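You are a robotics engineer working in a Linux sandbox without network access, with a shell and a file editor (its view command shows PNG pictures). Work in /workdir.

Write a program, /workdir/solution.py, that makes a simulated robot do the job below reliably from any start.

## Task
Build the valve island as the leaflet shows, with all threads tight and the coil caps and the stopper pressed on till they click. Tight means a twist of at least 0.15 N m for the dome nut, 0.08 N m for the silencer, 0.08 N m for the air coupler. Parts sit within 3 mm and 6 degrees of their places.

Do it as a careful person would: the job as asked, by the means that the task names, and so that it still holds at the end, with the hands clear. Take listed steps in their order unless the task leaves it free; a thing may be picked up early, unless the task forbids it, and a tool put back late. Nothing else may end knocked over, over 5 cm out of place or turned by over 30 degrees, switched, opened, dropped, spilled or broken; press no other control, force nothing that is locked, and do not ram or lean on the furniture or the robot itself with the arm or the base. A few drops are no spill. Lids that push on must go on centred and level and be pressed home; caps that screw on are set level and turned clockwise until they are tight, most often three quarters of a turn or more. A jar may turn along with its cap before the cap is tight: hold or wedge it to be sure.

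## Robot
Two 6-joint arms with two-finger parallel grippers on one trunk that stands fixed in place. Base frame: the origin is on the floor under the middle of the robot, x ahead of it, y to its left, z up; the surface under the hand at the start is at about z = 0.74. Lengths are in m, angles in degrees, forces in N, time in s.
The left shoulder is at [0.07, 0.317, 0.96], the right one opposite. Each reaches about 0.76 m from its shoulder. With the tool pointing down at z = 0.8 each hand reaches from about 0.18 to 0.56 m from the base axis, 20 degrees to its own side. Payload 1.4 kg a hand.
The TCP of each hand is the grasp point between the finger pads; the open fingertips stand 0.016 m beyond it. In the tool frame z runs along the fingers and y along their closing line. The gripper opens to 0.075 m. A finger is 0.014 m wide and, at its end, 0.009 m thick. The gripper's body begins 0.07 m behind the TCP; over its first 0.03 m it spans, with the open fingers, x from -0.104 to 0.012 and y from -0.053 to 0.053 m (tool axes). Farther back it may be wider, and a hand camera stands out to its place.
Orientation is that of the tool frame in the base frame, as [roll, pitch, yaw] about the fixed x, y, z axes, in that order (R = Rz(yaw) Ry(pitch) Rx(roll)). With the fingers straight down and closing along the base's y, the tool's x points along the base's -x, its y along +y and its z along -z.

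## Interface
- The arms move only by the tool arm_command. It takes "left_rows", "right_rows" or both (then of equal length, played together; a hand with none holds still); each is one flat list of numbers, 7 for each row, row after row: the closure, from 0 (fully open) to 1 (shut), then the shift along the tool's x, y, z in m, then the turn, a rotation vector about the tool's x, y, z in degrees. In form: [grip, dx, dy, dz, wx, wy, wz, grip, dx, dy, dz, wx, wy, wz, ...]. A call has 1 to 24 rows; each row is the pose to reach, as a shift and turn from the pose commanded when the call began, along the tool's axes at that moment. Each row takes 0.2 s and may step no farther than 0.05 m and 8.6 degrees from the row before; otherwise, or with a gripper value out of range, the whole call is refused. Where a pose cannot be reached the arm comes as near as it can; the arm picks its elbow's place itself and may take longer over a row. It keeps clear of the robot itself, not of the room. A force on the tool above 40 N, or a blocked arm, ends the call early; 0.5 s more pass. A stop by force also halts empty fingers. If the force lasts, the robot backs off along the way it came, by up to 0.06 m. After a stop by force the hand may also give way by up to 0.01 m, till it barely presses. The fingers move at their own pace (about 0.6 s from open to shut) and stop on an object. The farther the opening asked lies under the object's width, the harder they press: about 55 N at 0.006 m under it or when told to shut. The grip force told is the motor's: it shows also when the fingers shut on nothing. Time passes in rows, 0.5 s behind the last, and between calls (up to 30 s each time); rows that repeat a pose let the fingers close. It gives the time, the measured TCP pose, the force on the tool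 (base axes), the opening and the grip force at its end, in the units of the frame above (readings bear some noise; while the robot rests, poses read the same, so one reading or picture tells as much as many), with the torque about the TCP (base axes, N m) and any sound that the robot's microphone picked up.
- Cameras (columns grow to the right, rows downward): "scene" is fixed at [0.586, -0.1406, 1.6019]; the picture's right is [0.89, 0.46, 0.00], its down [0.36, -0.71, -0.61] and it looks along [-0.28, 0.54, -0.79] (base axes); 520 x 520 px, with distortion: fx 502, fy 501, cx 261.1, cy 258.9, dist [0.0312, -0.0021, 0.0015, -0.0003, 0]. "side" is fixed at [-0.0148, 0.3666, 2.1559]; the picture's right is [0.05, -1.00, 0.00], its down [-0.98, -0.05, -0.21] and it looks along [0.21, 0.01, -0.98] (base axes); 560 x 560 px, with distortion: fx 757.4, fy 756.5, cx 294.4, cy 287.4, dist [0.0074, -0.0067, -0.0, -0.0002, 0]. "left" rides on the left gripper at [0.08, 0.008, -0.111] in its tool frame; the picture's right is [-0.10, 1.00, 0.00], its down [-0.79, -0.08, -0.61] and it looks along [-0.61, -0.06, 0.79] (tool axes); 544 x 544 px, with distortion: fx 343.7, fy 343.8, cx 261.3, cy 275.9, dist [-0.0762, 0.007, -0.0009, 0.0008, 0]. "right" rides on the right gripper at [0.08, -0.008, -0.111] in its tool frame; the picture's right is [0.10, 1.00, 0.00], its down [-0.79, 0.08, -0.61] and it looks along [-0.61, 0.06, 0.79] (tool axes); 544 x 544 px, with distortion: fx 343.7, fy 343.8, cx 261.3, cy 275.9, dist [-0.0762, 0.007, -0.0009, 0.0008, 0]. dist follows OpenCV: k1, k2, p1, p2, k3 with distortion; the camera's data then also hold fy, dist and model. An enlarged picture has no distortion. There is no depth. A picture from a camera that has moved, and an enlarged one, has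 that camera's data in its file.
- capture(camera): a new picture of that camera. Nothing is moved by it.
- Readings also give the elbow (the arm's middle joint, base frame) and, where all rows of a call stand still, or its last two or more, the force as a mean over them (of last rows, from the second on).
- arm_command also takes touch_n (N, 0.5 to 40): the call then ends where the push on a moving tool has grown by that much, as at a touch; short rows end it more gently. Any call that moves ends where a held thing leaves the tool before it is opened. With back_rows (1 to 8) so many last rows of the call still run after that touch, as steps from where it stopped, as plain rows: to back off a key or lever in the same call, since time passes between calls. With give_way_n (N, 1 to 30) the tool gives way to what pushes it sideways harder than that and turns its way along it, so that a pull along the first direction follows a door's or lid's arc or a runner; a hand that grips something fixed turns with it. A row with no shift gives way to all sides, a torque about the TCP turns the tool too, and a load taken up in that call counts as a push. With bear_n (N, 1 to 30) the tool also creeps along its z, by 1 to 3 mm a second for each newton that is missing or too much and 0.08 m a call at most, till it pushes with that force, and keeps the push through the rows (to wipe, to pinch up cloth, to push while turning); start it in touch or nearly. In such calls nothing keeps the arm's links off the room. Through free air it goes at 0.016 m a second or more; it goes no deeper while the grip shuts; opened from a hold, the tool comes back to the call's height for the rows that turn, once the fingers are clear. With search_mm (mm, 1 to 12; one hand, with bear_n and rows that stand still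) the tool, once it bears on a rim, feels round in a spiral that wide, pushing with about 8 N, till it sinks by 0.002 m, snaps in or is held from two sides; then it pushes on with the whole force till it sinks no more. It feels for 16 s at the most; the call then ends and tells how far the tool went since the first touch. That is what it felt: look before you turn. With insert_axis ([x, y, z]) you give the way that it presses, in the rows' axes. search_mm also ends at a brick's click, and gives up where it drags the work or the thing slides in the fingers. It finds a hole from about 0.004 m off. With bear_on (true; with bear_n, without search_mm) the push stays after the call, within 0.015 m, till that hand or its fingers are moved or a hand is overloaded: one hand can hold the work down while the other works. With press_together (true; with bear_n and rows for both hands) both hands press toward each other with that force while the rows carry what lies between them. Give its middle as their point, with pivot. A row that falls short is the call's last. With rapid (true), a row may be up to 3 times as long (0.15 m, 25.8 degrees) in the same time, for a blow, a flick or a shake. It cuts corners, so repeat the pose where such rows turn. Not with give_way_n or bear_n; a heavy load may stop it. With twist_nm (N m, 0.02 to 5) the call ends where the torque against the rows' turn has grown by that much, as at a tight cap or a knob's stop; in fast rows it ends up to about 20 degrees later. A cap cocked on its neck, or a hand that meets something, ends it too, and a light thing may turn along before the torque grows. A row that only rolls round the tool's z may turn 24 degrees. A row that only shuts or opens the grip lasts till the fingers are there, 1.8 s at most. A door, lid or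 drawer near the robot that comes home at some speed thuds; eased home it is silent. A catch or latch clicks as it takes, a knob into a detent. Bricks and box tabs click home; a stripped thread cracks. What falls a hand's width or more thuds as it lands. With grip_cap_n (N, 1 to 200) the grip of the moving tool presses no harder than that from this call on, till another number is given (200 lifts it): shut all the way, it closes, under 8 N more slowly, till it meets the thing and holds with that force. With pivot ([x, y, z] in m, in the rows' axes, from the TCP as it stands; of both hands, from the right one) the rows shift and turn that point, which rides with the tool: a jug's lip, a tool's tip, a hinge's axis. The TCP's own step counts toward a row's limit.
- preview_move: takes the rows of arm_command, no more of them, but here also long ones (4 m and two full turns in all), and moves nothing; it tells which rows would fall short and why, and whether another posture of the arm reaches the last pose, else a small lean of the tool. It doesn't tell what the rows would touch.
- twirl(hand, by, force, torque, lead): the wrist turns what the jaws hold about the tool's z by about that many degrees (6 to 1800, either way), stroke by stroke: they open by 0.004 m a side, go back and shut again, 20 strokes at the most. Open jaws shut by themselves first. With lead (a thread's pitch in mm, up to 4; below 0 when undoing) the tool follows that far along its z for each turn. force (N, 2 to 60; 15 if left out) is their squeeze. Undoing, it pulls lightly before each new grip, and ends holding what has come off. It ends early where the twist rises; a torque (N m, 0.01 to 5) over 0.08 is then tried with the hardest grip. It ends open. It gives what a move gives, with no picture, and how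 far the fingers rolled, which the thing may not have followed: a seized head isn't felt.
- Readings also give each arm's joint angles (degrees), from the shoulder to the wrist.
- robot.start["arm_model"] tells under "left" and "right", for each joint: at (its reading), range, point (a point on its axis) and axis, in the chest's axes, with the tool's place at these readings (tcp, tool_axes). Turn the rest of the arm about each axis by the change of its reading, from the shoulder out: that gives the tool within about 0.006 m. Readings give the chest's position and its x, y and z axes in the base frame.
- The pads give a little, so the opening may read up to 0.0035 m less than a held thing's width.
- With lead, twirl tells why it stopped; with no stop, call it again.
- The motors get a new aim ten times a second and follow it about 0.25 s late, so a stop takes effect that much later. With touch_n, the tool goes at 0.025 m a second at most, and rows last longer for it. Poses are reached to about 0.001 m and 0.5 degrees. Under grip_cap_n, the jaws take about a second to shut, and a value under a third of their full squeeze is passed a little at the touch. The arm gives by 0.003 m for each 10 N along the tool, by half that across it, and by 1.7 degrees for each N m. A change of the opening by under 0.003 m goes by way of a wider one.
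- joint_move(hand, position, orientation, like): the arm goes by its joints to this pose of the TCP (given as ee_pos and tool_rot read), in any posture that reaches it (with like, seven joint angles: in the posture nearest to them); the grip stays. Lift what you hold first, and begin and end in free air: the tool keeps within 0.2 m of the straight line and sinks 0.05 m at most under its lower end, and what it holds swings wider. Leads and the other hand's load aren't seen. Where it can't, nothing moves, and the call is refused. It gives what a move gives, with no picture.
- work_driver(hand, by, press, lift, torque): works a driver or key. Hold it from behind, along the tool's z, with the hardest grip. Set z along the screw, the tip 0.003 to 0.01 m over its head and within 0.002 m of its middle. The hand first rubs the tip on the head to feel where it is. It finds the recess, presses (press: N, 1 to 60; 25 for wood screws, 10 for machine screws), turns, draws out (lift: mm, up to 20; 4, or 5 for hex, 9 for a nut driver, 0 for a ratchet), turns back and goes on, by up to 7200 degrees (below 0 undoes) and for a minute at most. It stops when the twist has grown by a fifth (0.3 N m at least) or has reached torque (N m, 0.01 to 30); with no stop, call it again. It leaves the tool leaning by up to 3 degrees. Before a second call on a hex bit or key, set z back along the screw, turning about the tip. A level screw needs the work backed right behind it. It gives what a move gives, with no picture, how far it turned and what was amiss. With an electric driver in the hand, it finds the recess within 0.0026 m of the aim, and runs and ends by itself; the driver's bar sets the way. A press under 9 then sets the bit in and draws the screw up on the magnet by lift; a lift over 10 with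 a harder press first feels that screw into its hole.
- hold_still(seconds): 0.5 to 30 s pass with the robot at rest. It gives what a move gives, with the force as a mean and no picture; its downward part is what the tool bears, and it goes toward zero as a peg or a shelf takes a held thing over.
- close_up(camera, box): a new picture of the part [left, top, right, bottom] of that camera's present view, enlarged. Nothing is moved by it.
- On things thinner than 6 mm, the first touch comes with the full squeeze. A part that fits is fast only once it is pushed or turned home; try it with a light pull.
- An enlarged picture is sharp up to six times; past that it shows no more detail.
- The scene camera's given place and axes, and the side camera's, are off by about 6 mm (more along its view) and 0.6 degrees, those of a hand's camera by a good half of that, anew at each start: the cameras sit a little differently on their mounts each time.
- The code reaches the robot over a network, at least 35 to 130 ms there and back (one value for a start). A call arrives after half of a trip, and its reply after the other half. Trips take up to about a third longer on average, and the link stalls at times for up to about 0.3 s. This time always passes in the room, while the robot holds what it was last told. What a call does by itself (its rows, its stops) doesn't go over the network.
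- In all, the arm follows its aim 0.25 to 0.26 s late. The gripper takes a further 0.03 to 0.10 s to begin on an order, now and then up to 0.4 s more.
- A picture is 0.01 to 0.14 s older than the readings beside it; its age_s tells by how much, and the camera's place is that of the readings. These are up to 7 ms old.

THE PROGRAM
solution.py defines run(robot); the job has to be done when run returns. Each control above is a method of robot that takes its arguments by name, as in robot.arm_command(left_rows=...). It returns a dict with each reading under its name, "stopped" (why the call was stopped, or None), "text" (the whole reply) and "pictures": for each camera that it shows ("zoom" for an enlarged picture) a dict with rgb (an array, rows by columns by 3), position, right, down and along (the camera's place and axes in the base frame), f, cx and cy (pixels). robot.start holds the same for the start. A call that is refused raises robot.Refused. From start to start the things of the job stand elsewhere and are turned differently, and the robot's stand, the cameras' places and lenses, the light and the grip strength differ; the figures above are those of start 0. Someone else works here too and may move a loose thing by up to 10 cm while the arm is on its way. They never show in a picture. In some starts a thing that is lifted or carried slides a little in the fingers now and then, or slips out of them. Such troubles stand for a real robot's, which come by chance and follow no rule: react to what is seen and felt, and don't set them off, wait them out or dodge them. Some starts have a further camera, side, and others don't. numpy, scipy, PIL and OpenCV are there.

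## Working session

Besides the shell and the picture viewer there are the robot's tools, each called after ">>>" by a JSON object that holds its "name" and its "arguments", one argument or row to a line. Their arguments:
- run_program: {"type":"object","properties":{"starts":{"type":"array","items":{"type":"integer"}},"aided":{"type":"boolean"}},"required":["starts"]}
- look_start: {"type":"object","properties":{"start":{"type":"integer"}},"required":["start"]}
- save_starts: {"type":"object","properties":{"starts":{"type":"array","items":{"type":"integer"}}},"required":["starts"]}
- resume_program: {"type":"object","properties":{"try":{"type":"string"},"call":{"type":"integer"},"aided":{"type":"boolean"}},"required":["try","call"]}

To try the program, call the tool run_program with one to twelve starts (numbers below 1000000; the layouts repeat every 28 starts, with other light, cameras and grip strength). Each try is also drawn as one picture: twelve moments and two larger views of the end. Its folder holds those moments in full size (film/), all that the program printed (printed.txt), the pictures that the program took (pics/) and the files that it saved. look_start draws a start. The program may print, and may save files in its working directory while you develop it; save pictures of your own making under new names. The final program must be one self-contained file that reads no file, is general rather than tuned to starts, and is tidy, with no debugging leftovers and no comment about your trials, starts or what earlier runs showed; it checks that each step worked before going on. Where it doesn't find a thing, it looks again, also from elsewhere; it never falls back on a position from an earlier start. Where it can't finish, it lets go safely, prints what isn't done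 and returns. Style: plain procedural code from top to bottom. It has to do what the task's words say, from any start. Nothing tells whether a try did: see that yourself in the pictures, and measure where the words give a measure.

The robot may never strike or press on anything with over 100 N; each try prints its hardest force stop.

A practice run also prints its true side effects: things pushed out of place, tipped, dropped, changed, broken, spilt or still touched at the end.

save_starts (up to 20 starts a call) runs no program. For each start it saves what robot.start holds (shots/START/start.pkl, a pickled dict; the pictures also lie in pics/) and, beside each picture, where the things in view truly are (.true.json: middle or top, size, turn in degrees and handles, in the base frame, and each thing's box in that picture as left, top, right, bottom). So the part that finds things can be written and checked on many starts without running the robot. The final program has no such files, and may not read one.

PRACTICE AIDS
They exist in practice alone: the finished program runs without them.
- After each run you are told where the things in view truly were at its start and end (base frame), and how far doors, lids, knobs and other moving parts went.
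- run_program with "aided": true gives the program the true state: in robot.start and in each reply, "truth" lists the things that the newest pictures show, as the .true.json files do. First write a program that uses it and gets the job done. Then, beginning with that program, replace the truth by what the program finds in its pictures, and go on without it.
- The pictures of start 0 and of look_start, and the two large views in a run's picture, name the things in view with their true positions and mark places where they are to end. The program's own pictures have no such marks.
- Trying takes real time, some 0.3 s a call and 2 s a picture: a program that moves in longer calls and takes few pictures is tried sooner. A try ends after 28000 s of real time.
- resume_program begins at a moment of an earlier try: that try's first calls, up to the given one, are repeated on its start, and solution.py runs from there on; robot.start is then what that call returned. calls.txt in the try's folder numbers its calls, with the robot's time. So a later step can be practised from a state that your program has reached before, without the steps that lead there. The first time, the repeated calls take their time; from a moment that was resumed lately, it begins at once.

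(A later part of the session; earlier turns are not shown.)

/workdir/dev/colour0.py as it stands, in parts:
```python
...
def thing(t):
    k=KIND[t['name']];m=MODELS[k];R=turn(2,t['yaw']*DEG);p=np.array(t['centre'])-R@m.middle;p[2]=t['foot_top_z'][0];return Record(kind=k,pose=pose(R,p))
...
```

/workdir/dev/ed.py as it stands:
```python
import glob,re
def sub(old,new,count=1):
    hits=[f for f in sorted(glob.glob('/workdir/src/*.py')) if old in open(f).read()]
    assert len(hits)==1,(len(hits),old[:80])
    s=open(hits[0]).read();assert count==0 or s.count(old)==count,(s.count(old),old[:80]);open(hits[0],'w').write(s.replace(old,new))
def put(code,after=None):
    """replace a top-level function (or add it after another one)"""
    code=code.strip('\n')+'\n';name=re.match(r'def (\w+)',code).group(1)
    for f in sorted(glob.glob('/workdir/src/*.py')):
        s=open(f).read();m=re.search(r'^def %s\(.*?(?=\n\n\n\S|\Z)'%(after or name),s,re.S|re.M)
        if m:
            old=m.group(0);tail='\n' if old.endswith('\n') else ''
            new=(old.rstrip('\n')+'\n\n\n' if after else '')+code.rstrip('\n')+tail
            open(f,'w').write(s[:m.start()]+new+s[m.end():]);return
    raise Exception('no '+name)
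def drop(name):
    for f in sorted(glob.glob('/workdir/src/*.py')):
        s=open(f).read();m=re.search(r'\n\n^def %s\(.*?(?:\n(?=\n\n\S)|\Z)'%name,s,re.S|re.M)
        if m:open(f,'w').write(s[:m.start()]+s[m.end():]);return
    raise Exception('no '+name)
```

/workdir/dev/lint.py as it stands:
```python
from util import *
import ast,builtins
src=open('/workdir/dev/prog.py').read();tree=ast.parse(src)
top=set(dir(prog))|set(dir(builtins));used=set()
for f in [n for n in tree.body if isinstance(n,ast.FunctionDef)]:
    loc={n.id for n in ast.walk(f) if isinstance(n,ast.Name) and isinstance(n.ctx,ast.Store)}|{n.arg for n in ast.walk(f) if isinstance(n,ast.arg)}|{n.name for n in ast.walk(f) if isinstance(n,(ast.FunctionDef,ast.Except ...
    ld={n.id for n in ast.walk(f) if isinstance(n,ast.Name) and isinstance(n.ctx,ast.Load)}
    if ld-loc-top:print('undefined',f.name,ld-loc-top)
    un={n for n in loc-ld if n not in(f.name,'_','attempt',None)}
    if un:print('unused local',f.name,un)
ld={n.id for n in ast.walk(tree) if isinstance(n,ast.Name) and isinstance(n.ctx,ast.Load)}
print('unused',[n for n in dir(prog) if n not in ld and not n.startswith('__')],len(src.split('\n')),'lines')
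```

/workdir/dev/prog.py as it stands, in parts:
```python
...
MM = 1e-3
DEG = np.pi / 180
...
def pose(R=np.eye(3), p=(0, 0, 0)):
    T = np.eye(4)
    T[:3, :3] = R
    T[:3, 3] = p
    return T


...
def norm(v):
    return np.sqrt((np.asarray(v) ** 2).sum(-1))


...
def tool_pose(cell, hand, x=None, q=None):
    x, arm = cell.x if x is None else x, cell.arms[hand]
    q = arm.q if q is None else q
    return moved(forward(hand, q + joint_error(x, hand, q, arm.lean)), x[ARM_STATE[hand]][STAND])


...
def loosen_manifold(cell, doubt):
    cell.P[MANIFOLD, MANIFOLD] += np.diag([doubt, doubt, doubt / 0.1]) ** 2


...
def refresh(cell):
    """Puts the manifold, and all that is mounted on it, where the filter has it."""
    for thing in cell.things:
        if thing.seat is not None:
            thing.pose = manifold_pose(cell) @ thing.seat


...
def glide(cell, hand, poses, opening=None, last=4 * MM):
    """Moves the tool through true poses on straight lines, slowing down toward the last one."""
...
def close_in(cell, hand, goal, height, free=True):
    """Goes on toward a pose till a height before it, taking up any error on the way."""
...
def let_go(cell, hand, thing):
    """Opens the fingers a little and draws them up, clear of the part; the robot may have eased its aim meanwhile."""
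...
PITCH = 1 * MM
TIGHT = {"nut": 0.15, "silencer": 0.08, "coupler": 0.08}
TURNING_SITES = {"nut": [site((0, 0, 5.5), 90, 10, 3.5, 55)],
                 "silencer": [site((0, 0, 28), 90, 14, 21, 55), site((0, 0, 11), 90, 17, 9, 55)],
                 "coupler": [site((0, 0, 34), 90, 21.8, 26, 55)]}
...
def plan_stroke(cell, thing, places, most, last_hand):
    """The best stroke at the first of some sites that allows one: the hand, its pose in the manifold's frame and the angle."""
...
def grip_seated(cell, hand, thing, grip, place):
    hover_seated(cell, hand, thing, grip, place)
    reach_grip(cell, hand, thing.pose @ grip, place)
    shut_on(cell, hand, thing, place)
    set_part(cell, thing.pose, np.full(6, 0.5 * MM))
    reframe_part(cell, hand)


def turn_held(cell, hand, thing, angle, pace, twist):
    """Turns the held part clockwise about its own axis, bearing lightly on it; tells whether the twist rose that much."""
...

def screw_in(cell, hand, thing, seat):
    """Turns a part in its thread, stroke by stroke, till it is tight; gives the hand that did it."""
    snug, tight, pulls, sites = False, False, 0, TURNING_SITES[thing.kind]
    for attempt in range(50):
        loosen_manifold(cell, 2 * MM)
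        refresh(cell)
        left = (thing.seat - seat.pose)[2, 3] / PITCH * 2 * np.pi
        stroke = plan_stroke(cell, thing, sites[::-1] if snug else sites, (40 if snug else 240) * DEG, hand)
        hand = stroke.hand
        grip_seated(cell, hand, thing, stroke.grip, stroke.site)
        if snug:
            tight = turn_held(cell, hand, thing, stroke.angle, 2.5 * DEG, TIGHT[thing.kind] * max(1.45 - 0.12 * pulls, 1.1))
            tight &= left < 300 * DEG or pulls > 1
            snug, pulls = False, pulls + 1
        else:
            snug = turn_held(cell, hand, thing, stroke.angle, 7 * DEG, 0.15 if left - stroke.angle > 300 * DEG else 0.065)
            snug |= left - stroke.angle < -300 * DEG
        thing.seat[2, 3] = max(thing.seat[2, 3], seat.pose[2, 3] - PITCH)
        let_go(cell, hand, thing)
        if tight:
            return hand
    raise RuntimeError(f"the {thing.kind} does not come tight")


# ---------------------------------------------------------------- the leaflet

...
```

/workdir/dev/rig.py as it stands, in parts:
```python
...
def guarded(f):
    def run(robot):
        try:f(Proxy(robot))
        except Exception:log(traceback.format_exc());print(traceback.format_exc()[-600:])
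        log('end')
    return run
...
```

```bash
cd /workdir; cat src/f_motion.py src/k_handling.py
```

```text
# ---------------------------------------------------------------- moving the soft arms
#
# A joint rests off its command by a bias and by its friction. A second filter learns both for each arm,
# with the shifts that the controller adds to its aim, and each row is commanded that much beyond its goal.

LAG_USUAL = np.r_[np.zeros(15), np.array([0.33, 0.6, 0.45, 0.62, 0.62, 0.52]) * DEG, np.array([0.06, 0.05, 0.1]) * DEG]
LAG_DOUBT = np.r_[np.full(3, 5 * MM), np.full(3, 0.5 * DEG), np.array([0.1, 0.3, 0.3, 0.3, 0.3, 0.3, 0.06, 0.1, 0.5]) * DEG,
                  np.array([0.12, 0.35, 0.25, 0.2, 0.2, 0.2, 0.03, 0.04, 0.1]) * DEG]
AIM_LOST = np.diag(np.r_[np.full(3, 10 * MM), np.full(3, 1.5 * DEG)]) ** 2
AIM_SCATTER = np.diag(np.r_[0.5 * MM, 0.5 * MM, 0.75 * MM, np.full(3, 0.15 * DEG)]) ** 2
PRESLIDING = 0.13 * DEG
WRIST_DELAY = np.array([0, 0, 0, 1, 1, 1]) * 0.4
SETTLING_TIME = 1.15
NO_PUSH = np.zeros(6)


def lag_terms(q, lean):
    """The lag of each joint behind its command is this matrix times the arm's lag parameters."""
    load = np.diag(weight_torque(q))[:, 1:4]
    return np.hstack([np.zeros((6, 6)), np.eye(6), load, -np.diag(lean), -abs(load) * np.reshape(lean, (6, 1))])


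def new_arm(hand, start):
    q = joints_read(start, hand)
    return Record(q=q, aim=forward(hand, q), lean=np.zeros(6), run_in=np.zeros(6),
                  opening=FULL_OPENING, width=start[hand + "_gripper_width"],
                  lag=LAG_USUAL.copy(), lag_doubt=np.diag(LAG_DOUBT) ** 2, mount=camera_mount(hand),
                  force=np.zeros(3), moment=np.zeros(3), calibrated=False, load=np.zeros((0, 3)))


def aim_gap(arm, hand, lean):
    """How far the aim that would explain the joints' rest lies from the supposed one, along and about the base axes."""
    implied = forward(hand, arm.q - lag_terms(arm.q, lean) @ arm.lag)
    return np.r_[(implied - arm.aim)[:3, 3], unshift(implied @ inverse(arm.aim))[3:]]


def learn_lag(arm, hand, free):
    """Compares where the joints came to rest with their command, and judges from that which way they lean."""
    J, gap = jacobian(hand, arm.q), aim_gap(arm, hand, arm.lean)
    to_joints = np.linalg.pinv(J, 0.01)
    friction = -lag_terms(arm.q, np.ones(6))[:, 15:] @ arm.lag[15:]
    A = np.hstack([np.eye(6), J @ lag_terms(arm.q, arm.lean)[:, 6:]])
    noise = AIM_SCATTER + J @ np.diag(0.05 * DEG + friction * np.exp(-arm.run_in / (0.35 * DEG))) ** 2 @ J.T
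    if free and gap @ np.linalg.solve(A @ arm.lag_doubt @ A.T + noise, gap) > 20:
        free = (abs(to_joints @ aim_gap(arm, hand, np.zeros(6))) > friction + 0.5 * DEG).any()
        arm.lag_doubt[:3, :3] += AIM_LOST[:3, :3] * (1 if free else 0.04)
    if free:
        gain = arm.lag_doubt @ A.T @ np.linalg.inv(A @ arm.lag_doubt @ A.T + noise)
        arm.lag = arm.lag + gain @ gap
        arm.lag_doubt = arm.lag_doubt - gain @ A @ arm.lag_doubt
        arm.aim = pose(shift(arm.lag[:6])[:3, :3] @ arm.aim[:3, :3], arm.aim[:3, 3] + arm.lag[:3])
        arm.lag[:6] = 0
    felt = np.clip(-to_joints @ aim_gap(arm, hand, np.zeros(6)) / np.maximum(friction, 0.1 * DEG), -1, 1)
    arm.run_in = arm.run_in * free
    arm.lean = np.where(arm.run_in > 0.6 * DEG, arm.lean, felt)


def take_readings(cell, reply):
    cell.clock = reply["clock"] - time.process_time()
    cell.sounds += reply["text"].partition("heard:")[2].partition("\n")[0]
    for hand, arm in cell.arms.items():
        q = joints_read(reply, hand)
        age_calibration(cell, hand, norm(q - arm.q))
        arm.q, arm.width = q, reply[hand + "_gripper_width"]
        arm.force = np.array(reply.get(hand + "_mean force", reply[hand + "_ft_force"]))
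        arm.moment = np.array(reply[hand + "_moment"])


def lose_aim(cell, hand):
    """After a stop, or a move that the robot made by itself, its aim is only known to be near the tool."""
    arm = cell.arms[hand]
    arm.aim, arm.lean, arm.run_in = forward(hand, arm.q), np.zeros(6), np.zeros(6)
    arm.lag_doubt[:6, :6] += AIM_LOST


def row(q, opening=None, push=NO_PUSH):
    """One row of a move: joint readings to reach, the fingers' opening, and a force and torque to exert."""
    return Record(q=q, opening=opening, push=push)


def drive(cell, hand, rows, free=True, **options):
    """Plays rows; free tells that they end touching nothing. Gives whether twist_nm ended them; other stops are mishaps."""
    arm = cell.arms[hand]
    q, lean, run_in, last, opening = arm.q, arm.lean, arm.run_in, arm.aim, arm.opening
    steps = []
    for r in rows:
        step = r.q - q
        run_in = np.where(step * lean >= 0, run_in, 0) + abs(step)
        q, lean = r.q, np.clip(lean + step / PRESLIDING, -1, 1)
        command = q - lag_terms(q, lean) @ arm.lag + WRIST_DELAY * step * (r is not rows[-1])
        if r.push.any():
            command = command + jacobian(hand, q).T @ r.push / STIFFNESS
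        goal = forward(hand, np.clip(bent(command, max(command[2], LOWEST[2])), LOWEST, HIGHEST))
        opening = opening if r.opening is None else r.opening
        gap = unshift(inverse(last) @ goal)
        n = int(max(norm(gap[:3]) / 0.049, norm(gap[3:]) / (8.5 * DEG))) + 1
        steps += [(last @ shift(gap * (k + 1) / n), opening) for k in range(n)]
        last = goal
    travel = norm(q - arm.q)
    for some in np.array_split(range(len(steps)), (len(steps) + 23) // 24):
        numbers, back, began = [], inverse(arm.aim), cell.clock
        for goal, opening in steps[some[0]:some[-1] + 1]:
            x = unshift(back @ goal)
            numbers += [np.clip(1 - opening / FULL_OPENING, 0, 1), *x[:3], *(x[3:] / DEG)]
        reply = cell.robot.arm_command(**{hand + "_rows": [float(x) for x in numbers]}, **options)
        take_readings(cell, reply)
        way = (goal - arm.aim)[:3, 3]
        carry = np.eye(len(arm.lag))
        carry[:3, 3:6] = np.cross(way, np.eye(3))
        arm.lag_doubt = carry @ arm.lag_doubt @ carry.T
        arm.aim, arm.opening = goal, opening
        if reply["stopped"] or "out of reach" in reply["text"]:
            lose_aim(cell, hand)
            if "twist_nm" in options and reply["stopped"] and "left the tool" not in reply["stopped"]:
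                return True
            raise RuntimeError(reply["stopped"] or "a pose was out of reach")
        cell.extra = cell.clock - began - 0.2 * len(numbers) / 7
        if cell.extra > SETTLING_TIME:
            arm.lag_doubt[:3, :3] += np.eye(3) * min(MM + 0.03 * norm(way), 0.01) ** 2
    arm.lean, arm.run_in = lean, run_in
    arm.lag_doubt += np.diag(np.r_[np.full(3, 0.2 * MM), np.zeros(3), np.full(6, 0.08 * DEG * np.sqrt(travel + 0.02)), np.zeros(12)]) ** 2
    learn_lag(arm, hand, free and arm.force[2] < 3)
    return False


def straight(cell, hand, start, end, steps):
    """Joint readings along a straight line between two true tool poses; steps are fractions of the way."""
    turning = unshift(inverse(start) @ end)[3:]
    poses = np.array([pose(start[:3, :3] @ shift([0, 0, 0, *turning * k])[:3, :3], start[:3, 3] + (end - start)[:3, 3] * k)
                      for k in [0.0, *steps]])
    lean = np.clip(np.diff(joints_for(cell, hand, poses), axis=0) / PRESLIDING, -1, 1)
    return list(joints_for(cell, hand, poses[1:], lean))


def paced(length, first, top, last):
    """Fractions of a way for rows whose steps grow from first up to top and shrink again to last."""
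    marks, step = [0.0], first / 2
    while marks[-1] < length:
        step = min(2 * step, top, max(last, (length - marks[-1]) / 2.2))
        marks.append(marks[-1] + step)
    return np.array(marks[1:] or [1.0]) / (marks[-1] or 1.0)


def swing(hand, start, end):
    """Joint readings on the direct way between two postures, one for each row."""
    poses = [forward(hand, start + (end - start) * k / 6) for k in range(7)]
    gaps = np.array([unshift(inverse(a) @ b) for a, b in zip(poses, poses[1:])])
    n = int(6 * max(norm(gaps[:, :3]).max() / 0.045, norm(gaps[:, 3:]).max() / (7.8 * DEG))) + 1
    if min(start[2], end[2]) < STRETCHED:
        n = max(n, int(abs(end[2] - start[2]) / (5 * DEG)) + 1)
    return [start + (end - start) * (k + 1) / n for k in range(n)]


# ---------------------------------------------------------------- taking and putting down

LEAST_RATE = 0.05 * DEG / MM


def glide(cell, hand, poses, opening=None, last=4 * MM):
    """Moves the tool through true poses on straight lines, slowing down toward the last one."""
    postures, start = [], tool_pose(cell, hand)
    for end in poses:
        gap = unshift(inverse(start) @ end)
        postures += straight(cell, hand, start, end, paced(norm(gap[:3]) + 0.2 * norm(gap[3:]), 8 * MM, 0.03, last if end is poses[-1] else 0.02))
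        start = end
    return drive(cell, hand, [row(q, opening) for q in postures + postures[-1:]])


def run_in(cell, hand, goal, heights):
    """Joint readings at some distances before a pose, on a straight way along which no joint stands still.

    A joint that keeps turning one way keeps its friction, so the error seen at one stop holds for the next.
    """
    J = jacobian(hand, joints_for(cell, hand, goal))
    way = (goal - backed_off(goal, 1.0))[:3, 3]
    rates = np.linalg.solve(J, np.r_[way, 0, 0, 0])
    rates[[0, 2, 5]] = np.array([1, np.sign(rates[2]), -1]) * np.maximum(abs(rates[[0, 2, 5]]) * [0, 1, 0], LEAST_RATE)
    rates[[1, 3, 4]] = np.linalg.solve(J[:3, [1, 3, 4]], way - J[:3, [0, 2, 5]] @ rates[[0, 2, 5]])
    turning = J[3:] @ rates
    poses = [backed_off(goal, h) for h in heights]
    poses = np.array([pose(shift([0, 0, 0, *-turning * max(h, 0)])[:3, :3] @ T[:3, :3], T[:3, 3]) for h, T in zip(heights, poses)])
    return joints_for(cell, hand, poses, np.sign(rates))


def arrive(cell, hand, goal, height, opening=None, without=()):
    """Travels to the stop at a height before a pose."""
    first, *rest = run_in(cell, hand, goal, height + np.array([16, 8, 3, 0]) * MM)
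    return travel(cell, hand, first, opening, without, rest)


def close_in(cell, hand, goal, height, free=True):
    """Goes on toward a pose till a height before it, taking up any error on the way."""
    arm = cell.arms[hand]
    now = norm((tool_pose(cell, hand) - goal)[:3, 3])
    k = paced(max(now - height, MM), 6 * MM, 10 * MM, 3 * MM)
    first, *rest = run_in(cell, hand, goal, [now, *now + (height - now) * k])
    taken_up = np.minimum(k * max(1, (now - height) / max(now - 2 * MM, MM)), 1)
    postures = [q + (arm.q - first) * (1 - share) for q, share in zip(rest, taken_up)]
    return drive(cell, hand, [row(q) for q in postures + postures[-1:]], free)


def bear_down(cell, hand, goal, force):
    """Lowers the tool slowly to a pose, and presses down there."""
    start = tool_pose(cell, hand)
    postures = straight(cell, hand, start, goal, paced(norm((goal - start)[:3, 3]), 3 * MM, 4 * MM, 3 * MM))
    push = np.r_[-force * UP, 0, 0, 0]
    return drive(cell, hand, [row(q) for q in postures] + [row(postures[-1], push=push * k) for k in (0.5, 1, 1)], free=False)


def work_fingers(cell, hand, opening, force=None):
    """Opens or shuts the fingers where they are; shut, they press with the force."""
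    options = {} if force is None else {"grip_cap_n": float(force)}
    rows = [float(np.clip(1 - opening / FULL_OPENING, 0, 1)), 0, 0, 0, 0, 0, 0]
    cell.arms[hand].opening = opening
    for attempt in range(2):
        reply = cell.robot.arm_command(**{hand + "_rows": rows}, **options)
        take_readings(cell, reply)
        if not reply["stopped"]:
            return
        lose_aim(cell, hand)


def others_than(cell, thing):
    return [other for other in cell.things if other is not thing]


def measure_part(cell, view, thing):
    """Finds the followed part in a view."""
    least = 0.25 if thing.kind == "coupler" else 0.4
    fit = measure(cell, view, MODELS[thing.kind], lambda x: part_pose(cell, x), others_than(cell, thing), least)
    thing.pose = part_pose(cell)
    return fit


def view_part(cell, hand, thing, margin):
    """An enlarged picture of the followed part."""
    thing.pose = part_pose(cell)
    return shoot(cell, hand, middle_of(thing), MODELS[thing.kind].radius + margin)


def held_pose(cell):
    return cell.part_start @ shift(cell.x[PART])


def loosen_grip(cell, doubt):
    """Admits that the held part may have slid between the pads."""
    frame = tool_pose(cell, cell.holder) @ pose(p=0.5 * TIP * UP)
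    loosen_part(cell, frame, doubt * np.array([1, 0.1, 1, 10, 50, 10]))


def find_in_hand(cell, view, thing):
    """Measures the held part, allowing for ever larger slides if it isn't where it was."""
    for doubt in (0, 1.5 * MM, 5 * MM):
        loosen_grip(cell, doubt)
        if measure_part(cell, view, thing):
            cell.arms[cell.holder].load = apply(held_pose(cell), body_balls(thing.kind)[:, :3])
            return
    raise RuntimeError(f"the {thing.kind} is not in the fingers as it was")


def follow(cell, thing):
    """Has the filter follow a loose part from its last known place."""
    spin = min(3 * MM / MODELS[thing.kind].radius, 0.3) if MODELS[thing.kind].symmetry != ROUND or thing.pose[2, 2] < 0.9 else 0.01
    level = abs(apply(thing.pose, MODELS[thing.kind].corners)[:, 2].min() - TABLE) < 1.5 * MM and not crowded(thing, cell.things)
    set_part(cell, thing.pose, [4 * MM, 4 * MM, 0.3 * MM, 0.005, 0.005, spin] if level else [4 * MM, 4 * MM, 2.5 * MM, 0.07, 0.07, spin])


def note_grip(cell, hand, place):
    """Tells the filter that the fingers have drawn the part to their middle and, if its width says so, squared it."""
    reframe_part(cell, hand)
    askew = np.arccos(min(abs(held_pose(cell)[1, :3] @ place.axis), 1))
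    frame = pose(tool_pose(cell, hand)[:3, :3], apply(part_pose(cell), place.point))
    loosen_part(cell, frame, [0.7 * MM + 5 * MM * askew, 3 * MM, 0.4 * MM + 5 * MM * askew, 4 * DEG + askew / 2, DEG + askew / 4, 10 * DEG + askew / 2])
    doubt = 0.6 * DEG + askew * (0.4 if cell.arms[hand].width > place.width + MM else 0.05)

    def misfit(x):
        held = cell.part_start @ shift(x[PART])
        return np.array([apply(held, place.point)[1], held[0, :3] @ place.axis, held[2, :3] @ place.axis])
    learn(cell, misfit, np.diag(np.array([0.3 * MM, doubt, doubt]) ** -2.0))


def depth_of(thing, tool):
    """How far under a part's top the fingertips stand at a tool pose."""
    return apply(thing.pose, MODELS[thing.kind].corners)[:, 2].max() - apply(tool, TIP * UP)[2]


def best_opening(cell, thing, tool, width):
    """The opening that leaves the fingers most room between a part and all that is round it."""
    openings, columns = np.minimum(width + np.arange(6, 25, 3) * MM, FULL_OPENING), obstacles(cell, [thing])
    gaps = np.array([min(clearance(columns, tool[None], balls)[0], above_table(tool[None], balls)[0] + 7 * MM)
                     for balls in map(hand_balls, openings)])
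    return openings[(np.exp((width - openings) / (6 * MM)) + np.exp(-gaps / (3 * MM))).argmin()]


def hover_over(cell, plan):
    """Brings the open fingers over a part and measures it; tells whether the planned grasp still suits it."""
    hand, thing, grasp = plan.hand, plan.thing, plan.grasp
    for attempt in range(3):
        goal = thing.pose @ grasp.tool
        arrive(cell, hand, goal, max(HOVER, depth_of(thing, goal) + 12 * MM), best_opening(cell, thing, goal, grasp.opening))
        follow(cell, thing)
        if not measure_part(cell, view_part(cell, hand, thing, 0.018), thing):
            cell.things = others_than(cell, thing)
            take_stock(cell, shoot(cell, hand))
            return False
        gap = unshift(inverse(goal) @ thing.pose @ grasp.tool)
        cost = pose_costs(cell, hand, (thing.pose @ grasp.tool)[None], grasp.opening + 6 * MM, obstacles(cell, [thing]))
        if cost == np.inf and norm(gap[:3]) > 2 * MM:
            return False
        if norm(gap[:3]) < 7 * MM and norm(gap[3:]) < 6 * DEG:
            return True
    return False


def reach_grip(cell, hand, goal, place):
    """Lowers the open fingers round a part and corrects where they end; for a flat part they come down on its support."""
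    beyond = 0 if place.floor else -3 * MM
    close_in(cell, hand, goal, beyond, bool(place.floor))
    for attempt in range(3):
        miss = (tool_pose(cell, hand) - goal)[:3, 3]
        if norm(miss @ goal[:3, :3] * [1, 0.7, 1]) < 2.5 * MM or not place.floor:
            break
        if attempt < 2 and cell.arms[hand].force[2] < 4:
            glide(cell, hand, [goal], last=2 * MM)
    if miss[2] > 3.5 * MM:
        raise RuntimeError("the fingers are held up on their way down")


def shut_on(cell, hand, thing, place, widest=0.0):
    """Grips a part, and checks its width."""
    work_fingers(cell, hand, 0, place.force)
    if not place.width - 2.8 * MM < cell.arms[hand].width < max(place.width, widest) + 4.5 * MM:
        raise RuntimeError(f"the fingers missed the {thing.kind}")


def take(cell, plan):
    """Grips a part and lifts it; gives False where it turns out to lie otherwise than planned."""
    hand, thing, grasp = plan.hand, plan.thing, plan.grasp
    thing.pose, cell.handled = plan.start, thing
    cell.tried.append(plan.start @ grasp.tool)
    if not hover_over(cell, plan):
        return False
    close_in(cell, hand, thing.pose @ grasp.tool, 12 * MM)
    measure_part(cell, view_part(cell, hand, thing, 0.01), thing)
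    reach_grip(cell, hand, thing.pose @ grasp.tool, grasp.site)
    shut_on(cell, hand, thing, grasp.site, grasp.opening)
    note_grip(cell, hand, grasp.site)
    glide(cell, hand, [backed_off(tool_pose(cell, hand), HOVER)], last=0.015)
    find_in_hand(cell, view_part(cell, hand, thing, 0.008), thing)
    cell.tried.pop()
    return True


def let_go(cell, hand, thing):
    """Opens the fingers a little and draws them up, clear of the part; the robot may have eased its aim meanwhile."""
    arm, tool = cell.arms[hand], tool_pose(cell, hand)
    reframe_part(cell, None)
    thing.pose, arm.load = part_pose(cell), np.zeros((0, 3))
    work_fingers(cell, hand, best_opening(cell, thing, tool, arm.width) * 0.7 + arm.width * 0.3)
    arm.lag_doubt[:3, :3] += 0.15 * AIM_LOST[:3, :3]
    glide(cell, hand, [backed_off(tool, max(depth_of(thing, tool) + 12 * MM, 25 * MM))], last=0.015)


def put_aside(cell, thing, seat=None):
    """Sets the held part down on a free spot, upright if its grip allows, and handy for a seat if one is given."""
    hand, columns = cell.holder, obstacles(cell, [thing])
    spots = free_spots(cell, columns)
    onward = np.zeros(12 * len(spots)) if seat is None else onward_costs(cell, seat, spots, columns)
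    release = plan_release(cell, hand, thing, inverse(held_pose(cell)), cell.arms[hand].width, spots, onward, columns)
    if release.cost == np.inf:
        release.pose = release.rest = moved(thing.pose, UP * (TABLE - apply(thing.pose, MODELS[thing.kind].corners)[:, 2].min() + 5 * MM))
    for attempt in range(2):
        arrive(cell, hand, release.pose @ inverse(held_pose(cell)), 20 * MM, without=[thing])
        before = held_pose(cell)
        loosen_grip(cell, 0.3 * MM)
        find_in_hand(cell, view_part(cell, hand, thing, 0.008), thing)
        if norm(unshift(inverse(before) @ held_pose(cell))[3:]) < 5 * DEG:
            break
    close_in(cell, hand, release.pose @ inverse(held_pose(cell)), -2 * MM, False)
    let_go(cell, hand, thing)
    thing.pose = moved(release.rest, (thing.pose - release.pose)[:3, 3] * [1, 1, 0])
```

```bash
cd /workdir; for s in 35 43 44 52; do tail -n 1 runs/029_start$s/log.txt; done; cat > dev/e.py <<'EOF'
from ed import *
put('''
def screw_in(cell, hand, thing, seat):
    """Turns a part in its thread, stroke by stroke, till it is tight; gives the hand that did it."""
    snug, tight, pulls, sites = False, False, 0, TURNING_SITES[thing.kind]
    for attempt in range(50):
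        loosen_manifold(cell, 2 * MM)
        refresh(cell)
        left = (thing.seat - seat.pose)[2, 3] / PITCH * 2 * np.pi
        stroke = plan_stroke(cell, thing, sites[::-1] if snug else sites, (80 if snug else 240) * DEG, hand)
        hand = stroke.hand
        grip_seated(cell, hand, thing, stroke.grip, stroke.site)
        if snug:
            twist = TIGHT[thing.kind] * np.clip(2.2 - 0.1 * pulls, 1.1, 1.45)
            tight = all(turn_held(cell, hand, thing, share * stroke.angle, 2.5 * DEG, twist) for share in (0.7, 0.3))
            tight &= left < 300 * DEG or pulls > 1
            snug, pulls = left - stroke.angle < 300 * DEG, pulls + 1
        else:
            snug = turn_held(cell, hand, thing, stroke.angle, 7 * DEG, 0.15 if left - stroke.angle > 300 * DEG else 0.065)
            snug |= left - stroke.angle < -300 * DEG
        thing.seat[2, 3] = max(thing.seat[2, 3], seat.pose[2, 3] - PITCH)
        let_go(cell, hand, thing)
        if tight:
            return hand
    raise RuntimeError(f"the {thing.kind} does not come tight")
''')
put('''
def reach_grip(cell, hand, goal, place):
    """Lowers the open fingers round a part and corrects where they end; for a flat part they come down on its support."""
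    beyond = 0 if place.floor else -3 * MM
    close_in(cell, hand, goal, beyond, bool(place.floor))
    for attempt in range(5):
        miss = (tool_pose(cell, hand) - goal)[:3, 3]
        if norm(miss @ goal[:3, :3] * [1, 0.7, 1]) < (2.5 + 0.3 * attempt) * MM or not place.floor:
            break
        if attempt < 4 and cell.arms[hand].force[2] < 4:
            glide(cell, hand, [goal], last=2 * MM)
    if miss[2] > 3.5 * MM:
        raise RuntimeError("the fingers are held up on their way down")
''')
EOF
cd dev; python e.py; python lint.py; sed -i "s/        log('end')/        import resource;log('end rss',resource.getrusage(0).ru_maxrss\/\/1024)/" rig.py; grep -n "end rss" rig.py; cat sm.py; du -sh /workdir/runs; df -h /workdir | tail -1
```

```text
[1088 2172/3876/164] end
[1047 1985/3641/133] end
[1082 2197/3819/162] end
[1047 2004/3549/129] end
unused ['run'] 2781 lines
69:        import resource;log('end rss',resource.getrusage(0).ru_maxrss//1024)
# sm.py RUN [-v] : one compact account per start
import sys,glob,re
for d in sorted(glob.glob('/workdir/runs/%s*'%sys.argv[1])):
    try:L=open(d+'/log.txt').read().split('\n')
    except Exception:continue
    s='';seat='';ev=[];t0=0;t=0;strokes=0
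    for l in L:
        m=re.match(r'\[(\d+) (\d+)/(\d+)/(\d+)\] (.*)',l)
        if not m:
            if l.strip():ev.append(l.strip()[:100])
            continue
        c,t,x=int(m[1]),int(m[2]),m[5].strip();last=m
        if x.startswith('WORK'):seat=x.split()[1]
        elif x.startswith('plan') and 'relay' in x:ev.append('r%.0f'%float(x.split()[4]))
        elif x.startswith('no plan'):pass
        elif x.startswith('MISHAP'):ev.append('!%d %s<%s>'%(c,re.sub(r'.*Error\(.|.\) in.*','',x)[:46],','.join(re.findall(r"'(\w+)'",x.split(' in [')[-1])[-3:-1])))
        elif x.startswith('HEARD') and 'snap' not in x:ev.append('%d%s'%(c,x[5:]))
        elif x.startswith('ENTERED') and int(x.split()[3])>1:ev.append('e'+x.split()[3])
        elif x.startswith('STOCK') and seat:ev.append('s')
        elif x.startswith('turned'):strokes+=1;tot=x.split()[3]
        elif x.startswith('DONE') or x.startswith('OPENED'):
            if strokes:ev.append('%dx%s'%(strokes,tot))
            s+=' %s%s'%(seat[:3] or 'open%d'%t,'(%s)'%re.sub(r'( s){3,}',' s..',' '.join(ev)) if ev else '');ev=[];t0=t;strokes=0
    print(d.split('/')[-1],'t=%s/%s/%s'%(last[2],last[3],last[4]),s,('| '+seat+' '+re.sub(r'( s){3,}',' s..',' '.join(ev)))[:700] if ev else '')
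3.6G	/workdir/runs
/dev/vda        252G  5.4G   76G   7% /
```

```bash
cd /workdir; cat src/j_grasps.py
```

```text
# ---------------------------------------------------------------- choosing grasps
#
# A part goes to its seat in one grasp where that suits both ends. Otherwise it is taken
# in any way that works, and set down upright on a free spot from which a good grasp is open.

TIP = 16 * MM
HOVER = 35 * MM
TIP_CORNERS = np.array([[x, y, TIP] for x in (-6 * MM, 6 * MM) for y in (-0.5, 0.5)])


def site(point, line, width, floor, force=30, cost=0.0):
    """Where a part is gripped: the point, the closing line's angle about z, the width, the tips' lowest height."""
    return Record(point=np.array(point) * MM, axis=turn(2, line * DEG)[:, 0], width=width * MM, floor=floor * MM, force=force, cost=cost)


SITES = {
    "gasket": [site((0, 0, 1.5), 90, 48, 0, 20), site((0, 0, 1.5), 0, 24, 0, 20, 1.0)],
    "valve": [site((0, 3, 21), 0, 22, 10)],
    "bar": [site((0, 0, 4), 90, 16, 1, 40)],
    "nut": [site((0, 0, 5.5), 90, 10, 3.5)],
    "coil": [site((0, 0, 18), 0, 22, 9)],
    "cap": [site((0, 0, 7), 0, 18, 2.5)],
    "silencer": [site((0, 0, 11), 90, 17, 9)],
    "coupler": [site((0, 0, 31), 0, 21.8, 20)],
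    "stopper": [site((0, 0, 21), 0, 15, 16)],
}
TILT_COST = {"gasket": 4, "valve": 1, "bar": 3, "nut": 6, "coil": 1, "cap": 2, "silencer": 6, "coupler": 6, "stopper": 2}


def grasp_at(place, side, tilt):
    """The tool's pose in the part's frame, with its y along one side of the closing line and tilted about that."""
    R = np.c_[np.cross(side * place.axis, UP), side * place.axis, UP] @ turn(1, -tilt) @ FINGERS_DOWN
    G = pose(R, place.point - R[:, 2] * (7 + 7 * abs(tilt)) * MM)
    return moved(G, UP * max(place.floor - apply(G, TIP_CORNERS)[:, 2].min(), 0))


GRASPS = {kind: [Record(site=place, tool=grasp_at(place, side, tilt), opening=place.width, cost=place.cost + TILT_COST[kind] * abs(tilt))
                 for place in places for side in (1, -1)[:1 + (MODELS[kind].symmetry == 1)] for tilt in np.array([-22, -12, 0, 12, 25, 35]) * DEG]
          for kind, places in SITES.items()}


def copies(repeats):
    """The turns about z under which a part stays the same."""
    return np.array([pose(turn(2, angle)) for angle in np.arange(repeats or 24) * 2 * np.pi / (repeats or 24)])


def backed_off(poses, distance):
    """Tool poses drawn back from a part: upward between the fingers, or along them where they point toward the platform."""
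    back, line = -poses[..., :3, 2], poses[..., :3, 1]
    upward = UP - line * line[..., 2:] * (abs(line[..., 2:]) > 0.15)
    near = (poses[..., 0, 3] < 0.21) & (abs(poses[..., 1, 3]) < 0.48) & (back[..., 0] > 0)
    poses = poses.copy()
    poses[..., :3, 3] += distance * np.where(near[..., None], back, upward / norm(upward)[..., None])
    return poses


def table_gaps(poses, balls):
    """The hand's room over the table at each pose; the fingertips may touch it."""
    return np.where(above_table(poses, balls * [1, 1, 1, 0]) > -3 * MM, above_table(poses, balls[balls[:, 2] < -0.015]) + 2 * MM, -1)


def pose_costs(cell, hand, poses, opening, columns):
    """How awkward each tool pose is, along with the way to it; infinite where it cannot be had."""
    balls = hand_balls(opening)
    q, above = joints_for(cell, hand, poses), joints_for(cell, hand, backed_off(poses, HOVER))
    room = np.minimum(room_in_joints(q), room_in_joints(above))
    good = np.flatnonzero((room > 0) & (q[:, 0] * SIDE[hand] > -80 * DEG))
    gaps = np.full(len(poses), -1.0)
    gaps[good] = table_gaps(poses[good], balls)
    good = np.flatnonzero(gaps > -1.5 * MM)
    gaps[good] = np.minimum(gaps[good], clearance(columns, poses[good], balls))
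    near = (gaps > -1.5 * MM) & (poses[:, 0, 3] < 0.36)
    gaps[near] = np.minimum(gaps[near], np.minimum(gap_to_itself(hand, q[near]), gap_to_itself(hand, above[near])) / 2)
    good = gaps > -1.5 * MM
    costs = np.full(len(poses), np.inf)
    costs[good] = (3 * np.exp(-gaps[good] / (3 * MM)) + 3 * np.exp(-room[good] / (8 * DEG)) + 0.15 * q[good, 5] ** 2
                   + 1.5 * np.exp((LOWEST[2] - q[good, 2]) / (14 * DEG)))
    return costs


def mixed_costs(cell, hand, tools, openings, columns):
    """The costs of tool poses whose openings differ along the first axis."""
    openings = np.round(np.asarray(openings) / (2 * MM)) * 2 * MM
    costs = np.empty(tools.shape[:-2])
    for opening in np.unique(openings):
        some = openings == opening
        costs[some] = pose_costs(cell, hand, tools[some].reshape(-1, 4, 4), opening, columns).reshape(costs[some].shape)
    return costs


def grasp_costs(cell, hand, kind, poses, margin, columns):
    """The cost of the hand's pose for each good grasp (rows) with the part at each pose (columns), and those poses."""
    tools = poses @ np.array([grasp.tool for grasp in GRASPS[kind]])[:, None]
    return mixed_costs(cell, hand, tools, [grasp.opening + 2 * margin for grasp in GRASPS[kind]], columns), tools


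def going_costs(cell, hand, tools):
    """What it costs to go and grip at some tool poses: more for a long way, and for those like one that failed."""
    costs = 0.3 * norm(joints_for(cell, hand, tools) - cell.arms[hand].q)
    for failed in cell.tried:
        costs += 2.5 * np.exp(-norm((tools - failed)[..., :3, 3]) / 0.04 - ((tools - failed)[..., :3, :3] ** 2).sum((-1, -2)) / 1.5)
    return costs


def seating_costs(cell, hand, seat, columns):
    """The cost of each good grasp at a seat, and the part's best pose there in the manifold's frame."""
    poses = seat.pose @ copies(ROUND if seat.kind in THREADED else MODELS[seat.kind].symmetry)
    costs = grasp_costs(cell, hand, seat.kind, manifold_pose(cell) @ poses, 2.5 * MM, columns)[0]
    if seat.kind in THREADED:
        costs = np.mean([np.roll(costs, k, 1) for k in range(5)], 0)
    return costs.min(1) + [grasp.cost for grasp in GRASPS[seat.kind]], poses[costs.argmin(1)]


def working_hands(cell):
    return [hand for hand, arm in cell.arms.items() if arm.calibrated]


def plan_direct(cell, thing, seat):
    """The best single grasp from a part's place to its seat."""
    columns, starts = obstacles(cell, [thing]), thing.pose @ copies(MODELS[thing.kind].symmetry)
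    plans = []
    for hand in working_hands(cell):
        costs, tools = grasp_costs(cell, hand, thing.kind, starts, 5 * MM, columns)
        back, goals = seating_costs(cell, hand, seat, columns)
        costs += going_costs(cell, hand, tools) + back[:, None]
        k, copy = np.unravel_index(costs.argmin(), costs.shape)
        plans.append(Record(cost=costs.min(), hand=hand, thing=thing, grasp=GRASPS[thing.kind][k], start=starts[copy], seat=goals[k]))
    return min(plans, key=lambda plan: plan.cost)


# ---------------------------------------------------------------- moving a part to a better place

SKIN_STEP = 2 * MM
RELAY_COST = 2.5
LYING_COST = 25


def skin_of(shape):
    """Points all over a part's outside; for each the closing line through it, and the part's width and middle along that."""
    counts = np.ceil(np.ptp(shape.corners, axis=0) / SKIN_STEP - 0.1)
    grid = np.stack(np.meshgrid(*[np.arange(n) - (n - 1) / 2 for n in counts]), -1).reshape(-1, 3) * SKIN_STEP + shape.middle
    points, axes = [], []
    for solid in shape.solids:
        heights = grid @ solid.normals.T - solid.offsets
        k, face = np.nonzero((heights > -SKIN_STEP) & (heights.max(1, keepdims=True) <= 0))
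        normals = solid.normals[face]
        on_face = grid[k] - normals * heights[k, face][:, None]
        bare = np.all([((on_face + 0.3 * MM * normals) @ s.normals.T - s.offsets).max(1) > 0 for s in shape.solids], 0)
        bare &= (on_face @ solid.normals.T - solid.offsets).max(1) < 0.01 * MM
        points += list(on_face[bare])
        axes += [n if abs(n[2]) > 0.99 else n * [1, 1, 0] / norm(n[:2]) for n in normals[bare]]
    points, axes = np.array(points), np.array(axes)
    spans = [((points - p) @ axis)[norm(np.cross(points - p, axis)) < 2.5 * MM] for p, axis in zip(points, axes)]
    low, high = np.array([[span.min(), span.max()] for span in spans]).T
    return Record(points=points, axes=axes, widths=high - low, middles=points + axes * (low + high)[:, None] / 2, centre=points.mean(0))


SKINS = {kind: skin_of(MODELS[kind]) for kind in SITES}


def releases_of(kind):
    """The attitudes in which a part may be let go, those in which it then settles, and what each costs."""
    shape, centre = MODELS[kind], SKINS[kind].centre
    foot = shape.corners[shape.corners[:, 2] < 0.5 * MM] - centre
    ways = [(np.eye(4), np.eye(4), 0.0)]
    for way, share in itertools.product(copies(12)[:, :3, 0], (0.4, 0.7, 1)):
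        edge = (foot @ way).max()
        lean = share * min(0.7 * np.arctan2(edge, centre[2]), np.arcsin(min(8 * MM / edge, 1)))
        ways.append((resting(shape, UP * np.cos(lean) - way * np.sin(lean)), np.eye(4), 4 * share ** 2))
    for copy, up in itertools.product(copies(shape.symmetry or 12), shape.lying):
        rest = resting(shape, copy[:3, :3] @ up)
        ways.append((rest, rest, LYING_COST * (1 - rest[2, 2])))
    return Record(poses=np.array([way[0] for way in ways]), rests=np.array([way[1] for way in ways]), costs=np.array([way[2] for way in ways]))


RELEASES = {kind: releases_of(kind) for kind in SITES}


def release_costs(kind, tools, opening):
    """The cost of each way to let go (columns) of a part that is held with some tool poses in its frame (rows)."""
    poses = (pose(p=TABLE * UP) @ RELEASES[kind].poses @ tools[:, None]).reshape(-1, 4, 4)
    gaps = np.full(len(poses), -1.0)
    steep = poses[:, 2, 2] < -0.35
    gaps[steep] = table_gaps(poses[steep], hand_balls(opening + 8 * MM))
    costs = np.where(gaps > 0, 3 * np.exp(-abs(gaps) / (4 * MM)) + 2 * (1 + poses[:, 2, 2]), np.inf)
    return costs.reshape(len(tools), -1) + RELEASES[kind].costs


def strew_grasps(random, thing, count):
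    """Random tool poses round a part that keep the fingertips over its support; some stand askew to the faces they grip."""
    skin, T = SKINS[thing.kind], thing.pose
    k = random.choice(np.flatnonzero((abs(skin.axes @ T[2, :3]) < 0.6) & (abs(skin.widths - 0.029) < 0.023)), count)
    R = Rotation.from_euler("ZYX", random.uniform([-180, -68, -45], [180, 48, 45], (count, 3)), degrees=True).as_matrix() @ FINGERS_DOWN
    axes = skin.axes[k] @ T[:3, :3].T
    turning = np.cross(R[:, :, 1], axes * np.sign((axes * R[:, :, 1]).sum(1))[:, None])
    turning /= np.sinc(np.arcsin(np.minimum(norm(turning), 1)) / np.pi)[:, None]
    askew = np.minimum(np.clip(random.uniform(-25, 50, count), 0, 42) * DEG, norm(turning))
    rest = turning * (askew / norm(turning))[:, None]
    openings = skin.widths[k] + askew * random.uniform(8 * MM, 26 * MM, count)
    tools, squared = np.tile(np.eye(4), (2, count, 1, 1))
    tools[:, :3, :3] = Rotation.from_rotvec(turning - rest).as_matrix() @ R
    squared[:, :3, :3] = Rotation.from_rotvec(turning).as_matrix() @ R
    middles = apply(T, skin.middles[k])
    tools[:, :3, 3] = middles - (tools[:, :3, :3] @ random.uniform([-3 * MM, 0, 5 * MM], [3 * MM, 0, 14 * MM], (count, 3))[..., None])[..., 0]
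    floors = (tools[:, 2, 3] + TIP * tools[:, 2, 2] - 6 * MM * abs(tools[:, 2, 0]) - (openings / 2 + 6 * MM) * abs(tools[:, 2, 1])
              - apply(T, MODELS[thing.kind].corners)[:, 2].min())
    tools[:, :3, 3] += (backed_off(tools, 1.0) - tools)[:, :3, 3] * (np.maximum(-floors, 0) / np.sqrt(1 - tools[:, 2, 1] ** 2))[:, None]
    squared[:, :3, 3] = middles + Rotation.from_rotvec(rest).apply(tools[:, :3, 3] - middles)
    return Record(k=k, tools=tools, squared=squared, askew=askew, openings=openings, floors=floors)


def between_fingers(points, tools, margin):
    """For each tool pose, where points lie along its closing line; zero for those beside the fingers."""
    x, y, z = ((points - tools[:, None, :3, 3]) @ tools[:, :3, :3]).T
    heel = np.interp(z, [-44 * MM, 0, TIP], [-95 * MM, -14 * MM, -6 * MM])
    return (y * ((z < TIP - 0.3 * MM + margin) & (x < 6 * MM + margin) & (x > heel - margin))).T


def rough_grasps(cell, hand, thing, count, columns):
    """The best few of many random grasps that bite well and let the part be set down."""
    skin, many = SKINS[thing.kind], strew_grasps(cell.random, thing, count)
    points, widths, own = apply(thing.pose, skin.points), skin.widths[many.k], inverse(thing.pose)
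    lever = norm(np.cross(skin.middles - skin.centre, skin.axes))[many.k]
    costs = (mixed_costs(cell, hand, many.tools, many.openings + 8 * MM, columns) + going_costs(cell, hand, many.tools)
             + 11 * many.askew + 1.5 * (1 + many.tools[:, 2, 2]) + lever / 0.025)
    order, grasps = np.argsort(costs)[:min(np.isfinite(costs).sum(), 1200)], []
    for some in [order[first:first + 100] for first in range(0, len(order), 100)]:
        held, half = between_fingers(points, many.squared[some], 0), widths[some, None] / 2
        area = np.minimum((held > half - MM).sum(1), (held < MM - half).sum(1)) * SKIN_STEP ** 2
        passed = np.max([abs(between_fingers(points, backed_off(many.tools[some], d), 2 * MM)).max(1) for d in (0, 9 * MM)], 0)
        area *= 4 if thing.kind == "gasket" else 1
        good = (area > 10 * MM ** 2) & (abs(held) < half + 1.2 * MM).all(1) & (passed < many.openings[some] / 2 + 1.5 * MM)
        for k, bite in zip(some[good], area[good]):
            place = Record(point=skin.middles[many.k[k]], axis=skin.axes[many.k[k]], width=widths[k],
                           floor=many.floors[k] * (many.floors[k] > MM), force=20 if thing.kind == "gasket" else 50)
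            grasp = Record(site=place, tool=own @ many.tools[k], squared=own @ many.squared[k], opening=many.openings[k],
                           cost=costs[k] + 70 * MM ** 2 / bite)
            grasp.promise = grasp.cost + release_costs(thing.kind, grasp.squared[None], place.width).min()
            grasps.append(grasp)
    return sorted((grasp for grasp in grasps if grasp.promise < np.inf), key=lambda grasp: grasp.promise)[:6]


def free_spots(cell, columns):
    """Poses at a few places amid the things on the table, well apart, with room round them and within easy reach."""
    places = table_places(cell.bench, (-0.42, 0.42), (-0.08, 0.24), 0.015)
    reach = np.array([norm((places - shoulder(hand))[:, :2]) for hand in working_hands(cell)])
    merits = np.minimum(gap_to(columns, places + [0, 0, 2 * MM]), 0.08) - 0.25 * abs(reach - 0.38).min(0)
    merits += 0.015 * (reach.max(0) < 0.5) - (places[:, 0] < 0.25) + 0.005 * cell.random.random(len(places))
    inside = (places[:, :2] @ cell.ground[:, :2].T + cell.ground[:, 2]).max(1) < -0.035
    spots = []
    for place in places[inside][np.argsort(-merits[inside])[:500]]:
        if len(spots) < 9 and all(norm(place - spot) > 0.07 for spot in spots):
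            spots.append(place)
    return np.array([pose(p=spot) @ copies(12) for spot in spots])


def body_balls(kind):
    """Points all over a part's outline, as balls without size."""
    solids = MODELS[kind].solids
    points = [np.linspace(a, b, int(norm(b - a) / (8 * MM)) + 2)[1:] for s in solids for ring in (s.a, s.b)
              for a, b in zip(ring[::1 + len(ring) // 8], np.roll(ring[::1 + len(ring) // 8], 1, 0))]
    return np.c_[np.vstack(points), np.zeros(sum(map(len, points)))]


def onward_costs(cell, seat, spots, columns):
    """What it will cost to bring a part to a seat from each of some upright poses."""
    costs = np.min([(grasp_costs(cell, hand, seat.kind, spots.reshape(-1, 4, 4), 5 * MM, columns)[0]
                     + seating_costs(cell, hand, seat, columns)[0][:, None]).min(0) for hand in working_hands(cell)], 0)
    repeats = MODELS[seat.kind].symmetry or 12
    return np.minimum(np.tile(costs.reshape(len(spots), repeats, -1).min(1), repeats).ravel(), 20)


def plan_release(cell, hand, thing, tool, width, spots, onward, columns):
    """Where to let go of a part that is held with a tool pose in its frame; one that has to lie is laid with its top toward the arm."""
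    spots, ways = spots.reshape(-1, 4, 4), RELEASES[thing.kind]
    first = release_costs(thing.kind, tool[None], width)[0]
    best = Record(cost=np.inf)
    for k in np.argsort(first)[:12]:
        if first[k] + onward.min() + 2 < best.cost:
            poses, rests = spots @ ways.poses[k], spots @ ways.rests[k]
            inward = (shoulder(hand) - rests[:, :3, 3]) * [1, 1, 0]
            gaps = clearance(columns, rests, body_balls(thing.kind))
            costs = (first[k] + pose_costs(cell, hand, poses @ tool, width + 8 * MM, columns) + 2 * norm((poses - thing.pose)[:, :3, 3])
                     + np.where(gaps > 8 * MM, 3 * np.exp(-abs(gaps) / (8 * MM)), np.inf)
                     + np.where(rests[:, 2, 2] > 0.9, onward, onward.min() + 4 - 4 * (rests[:, :3, 2] * inward).sum(1) / norm(inward)))
            if costs.min() < best.cost:
                best = Record(cost=costs.min(), pose=poses[costs.argmin()], rest=rests[costs.argmin()])
    return best


def plan_relay(cell, thing, seat):
    """The best grasp with which to set a part down on a spot from which it can go to its seat."""
    columns = obstacles(cell, [thing])
    spots = free_spots(cell, columns)
    onward = onward_costs(cell, seat, spots, columns)
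    best = Record(cost=np.inf)
    for count in (2000, 12000, 60000):
        for hand in working_hands(cell):
            for grasp in rough_grasps(cell, hand, thing, count, columns):
                if RELAY_COST + grasp.promise + onward.min() < best.cost:
                    cost = RELAY_COST + grasp.cost + plan_release(cell, hand, thing, grasp.squared, grasp.site.width, spots, onward, columns).cost
                    best = min(best, Record(cost=cost, hand=hand, thing=thing, grasp=grasp, start=thing.pose, seat=None), key=lambda plan: plan.cost)
        if best.cost < onward.min() + np.log(count) + 2:
            break
    return best


def plan_move(cell, things, seat):
    """The cheapest next move that brings one of some like parts to a seat or nearer to it, or None."""
    best = min((plan_direct(cell, thing, seat) for thing in things), key=lambda plan: plan.cost)
    for thing in things:
        if best.cost > (RELAY_COST + 4 if best.seat is not None else 14):
            best = min(best, plan_relay(cell, thing, seat), key=lambda plan: plan.cost)
    return best if best.cost < np.inf else None
```

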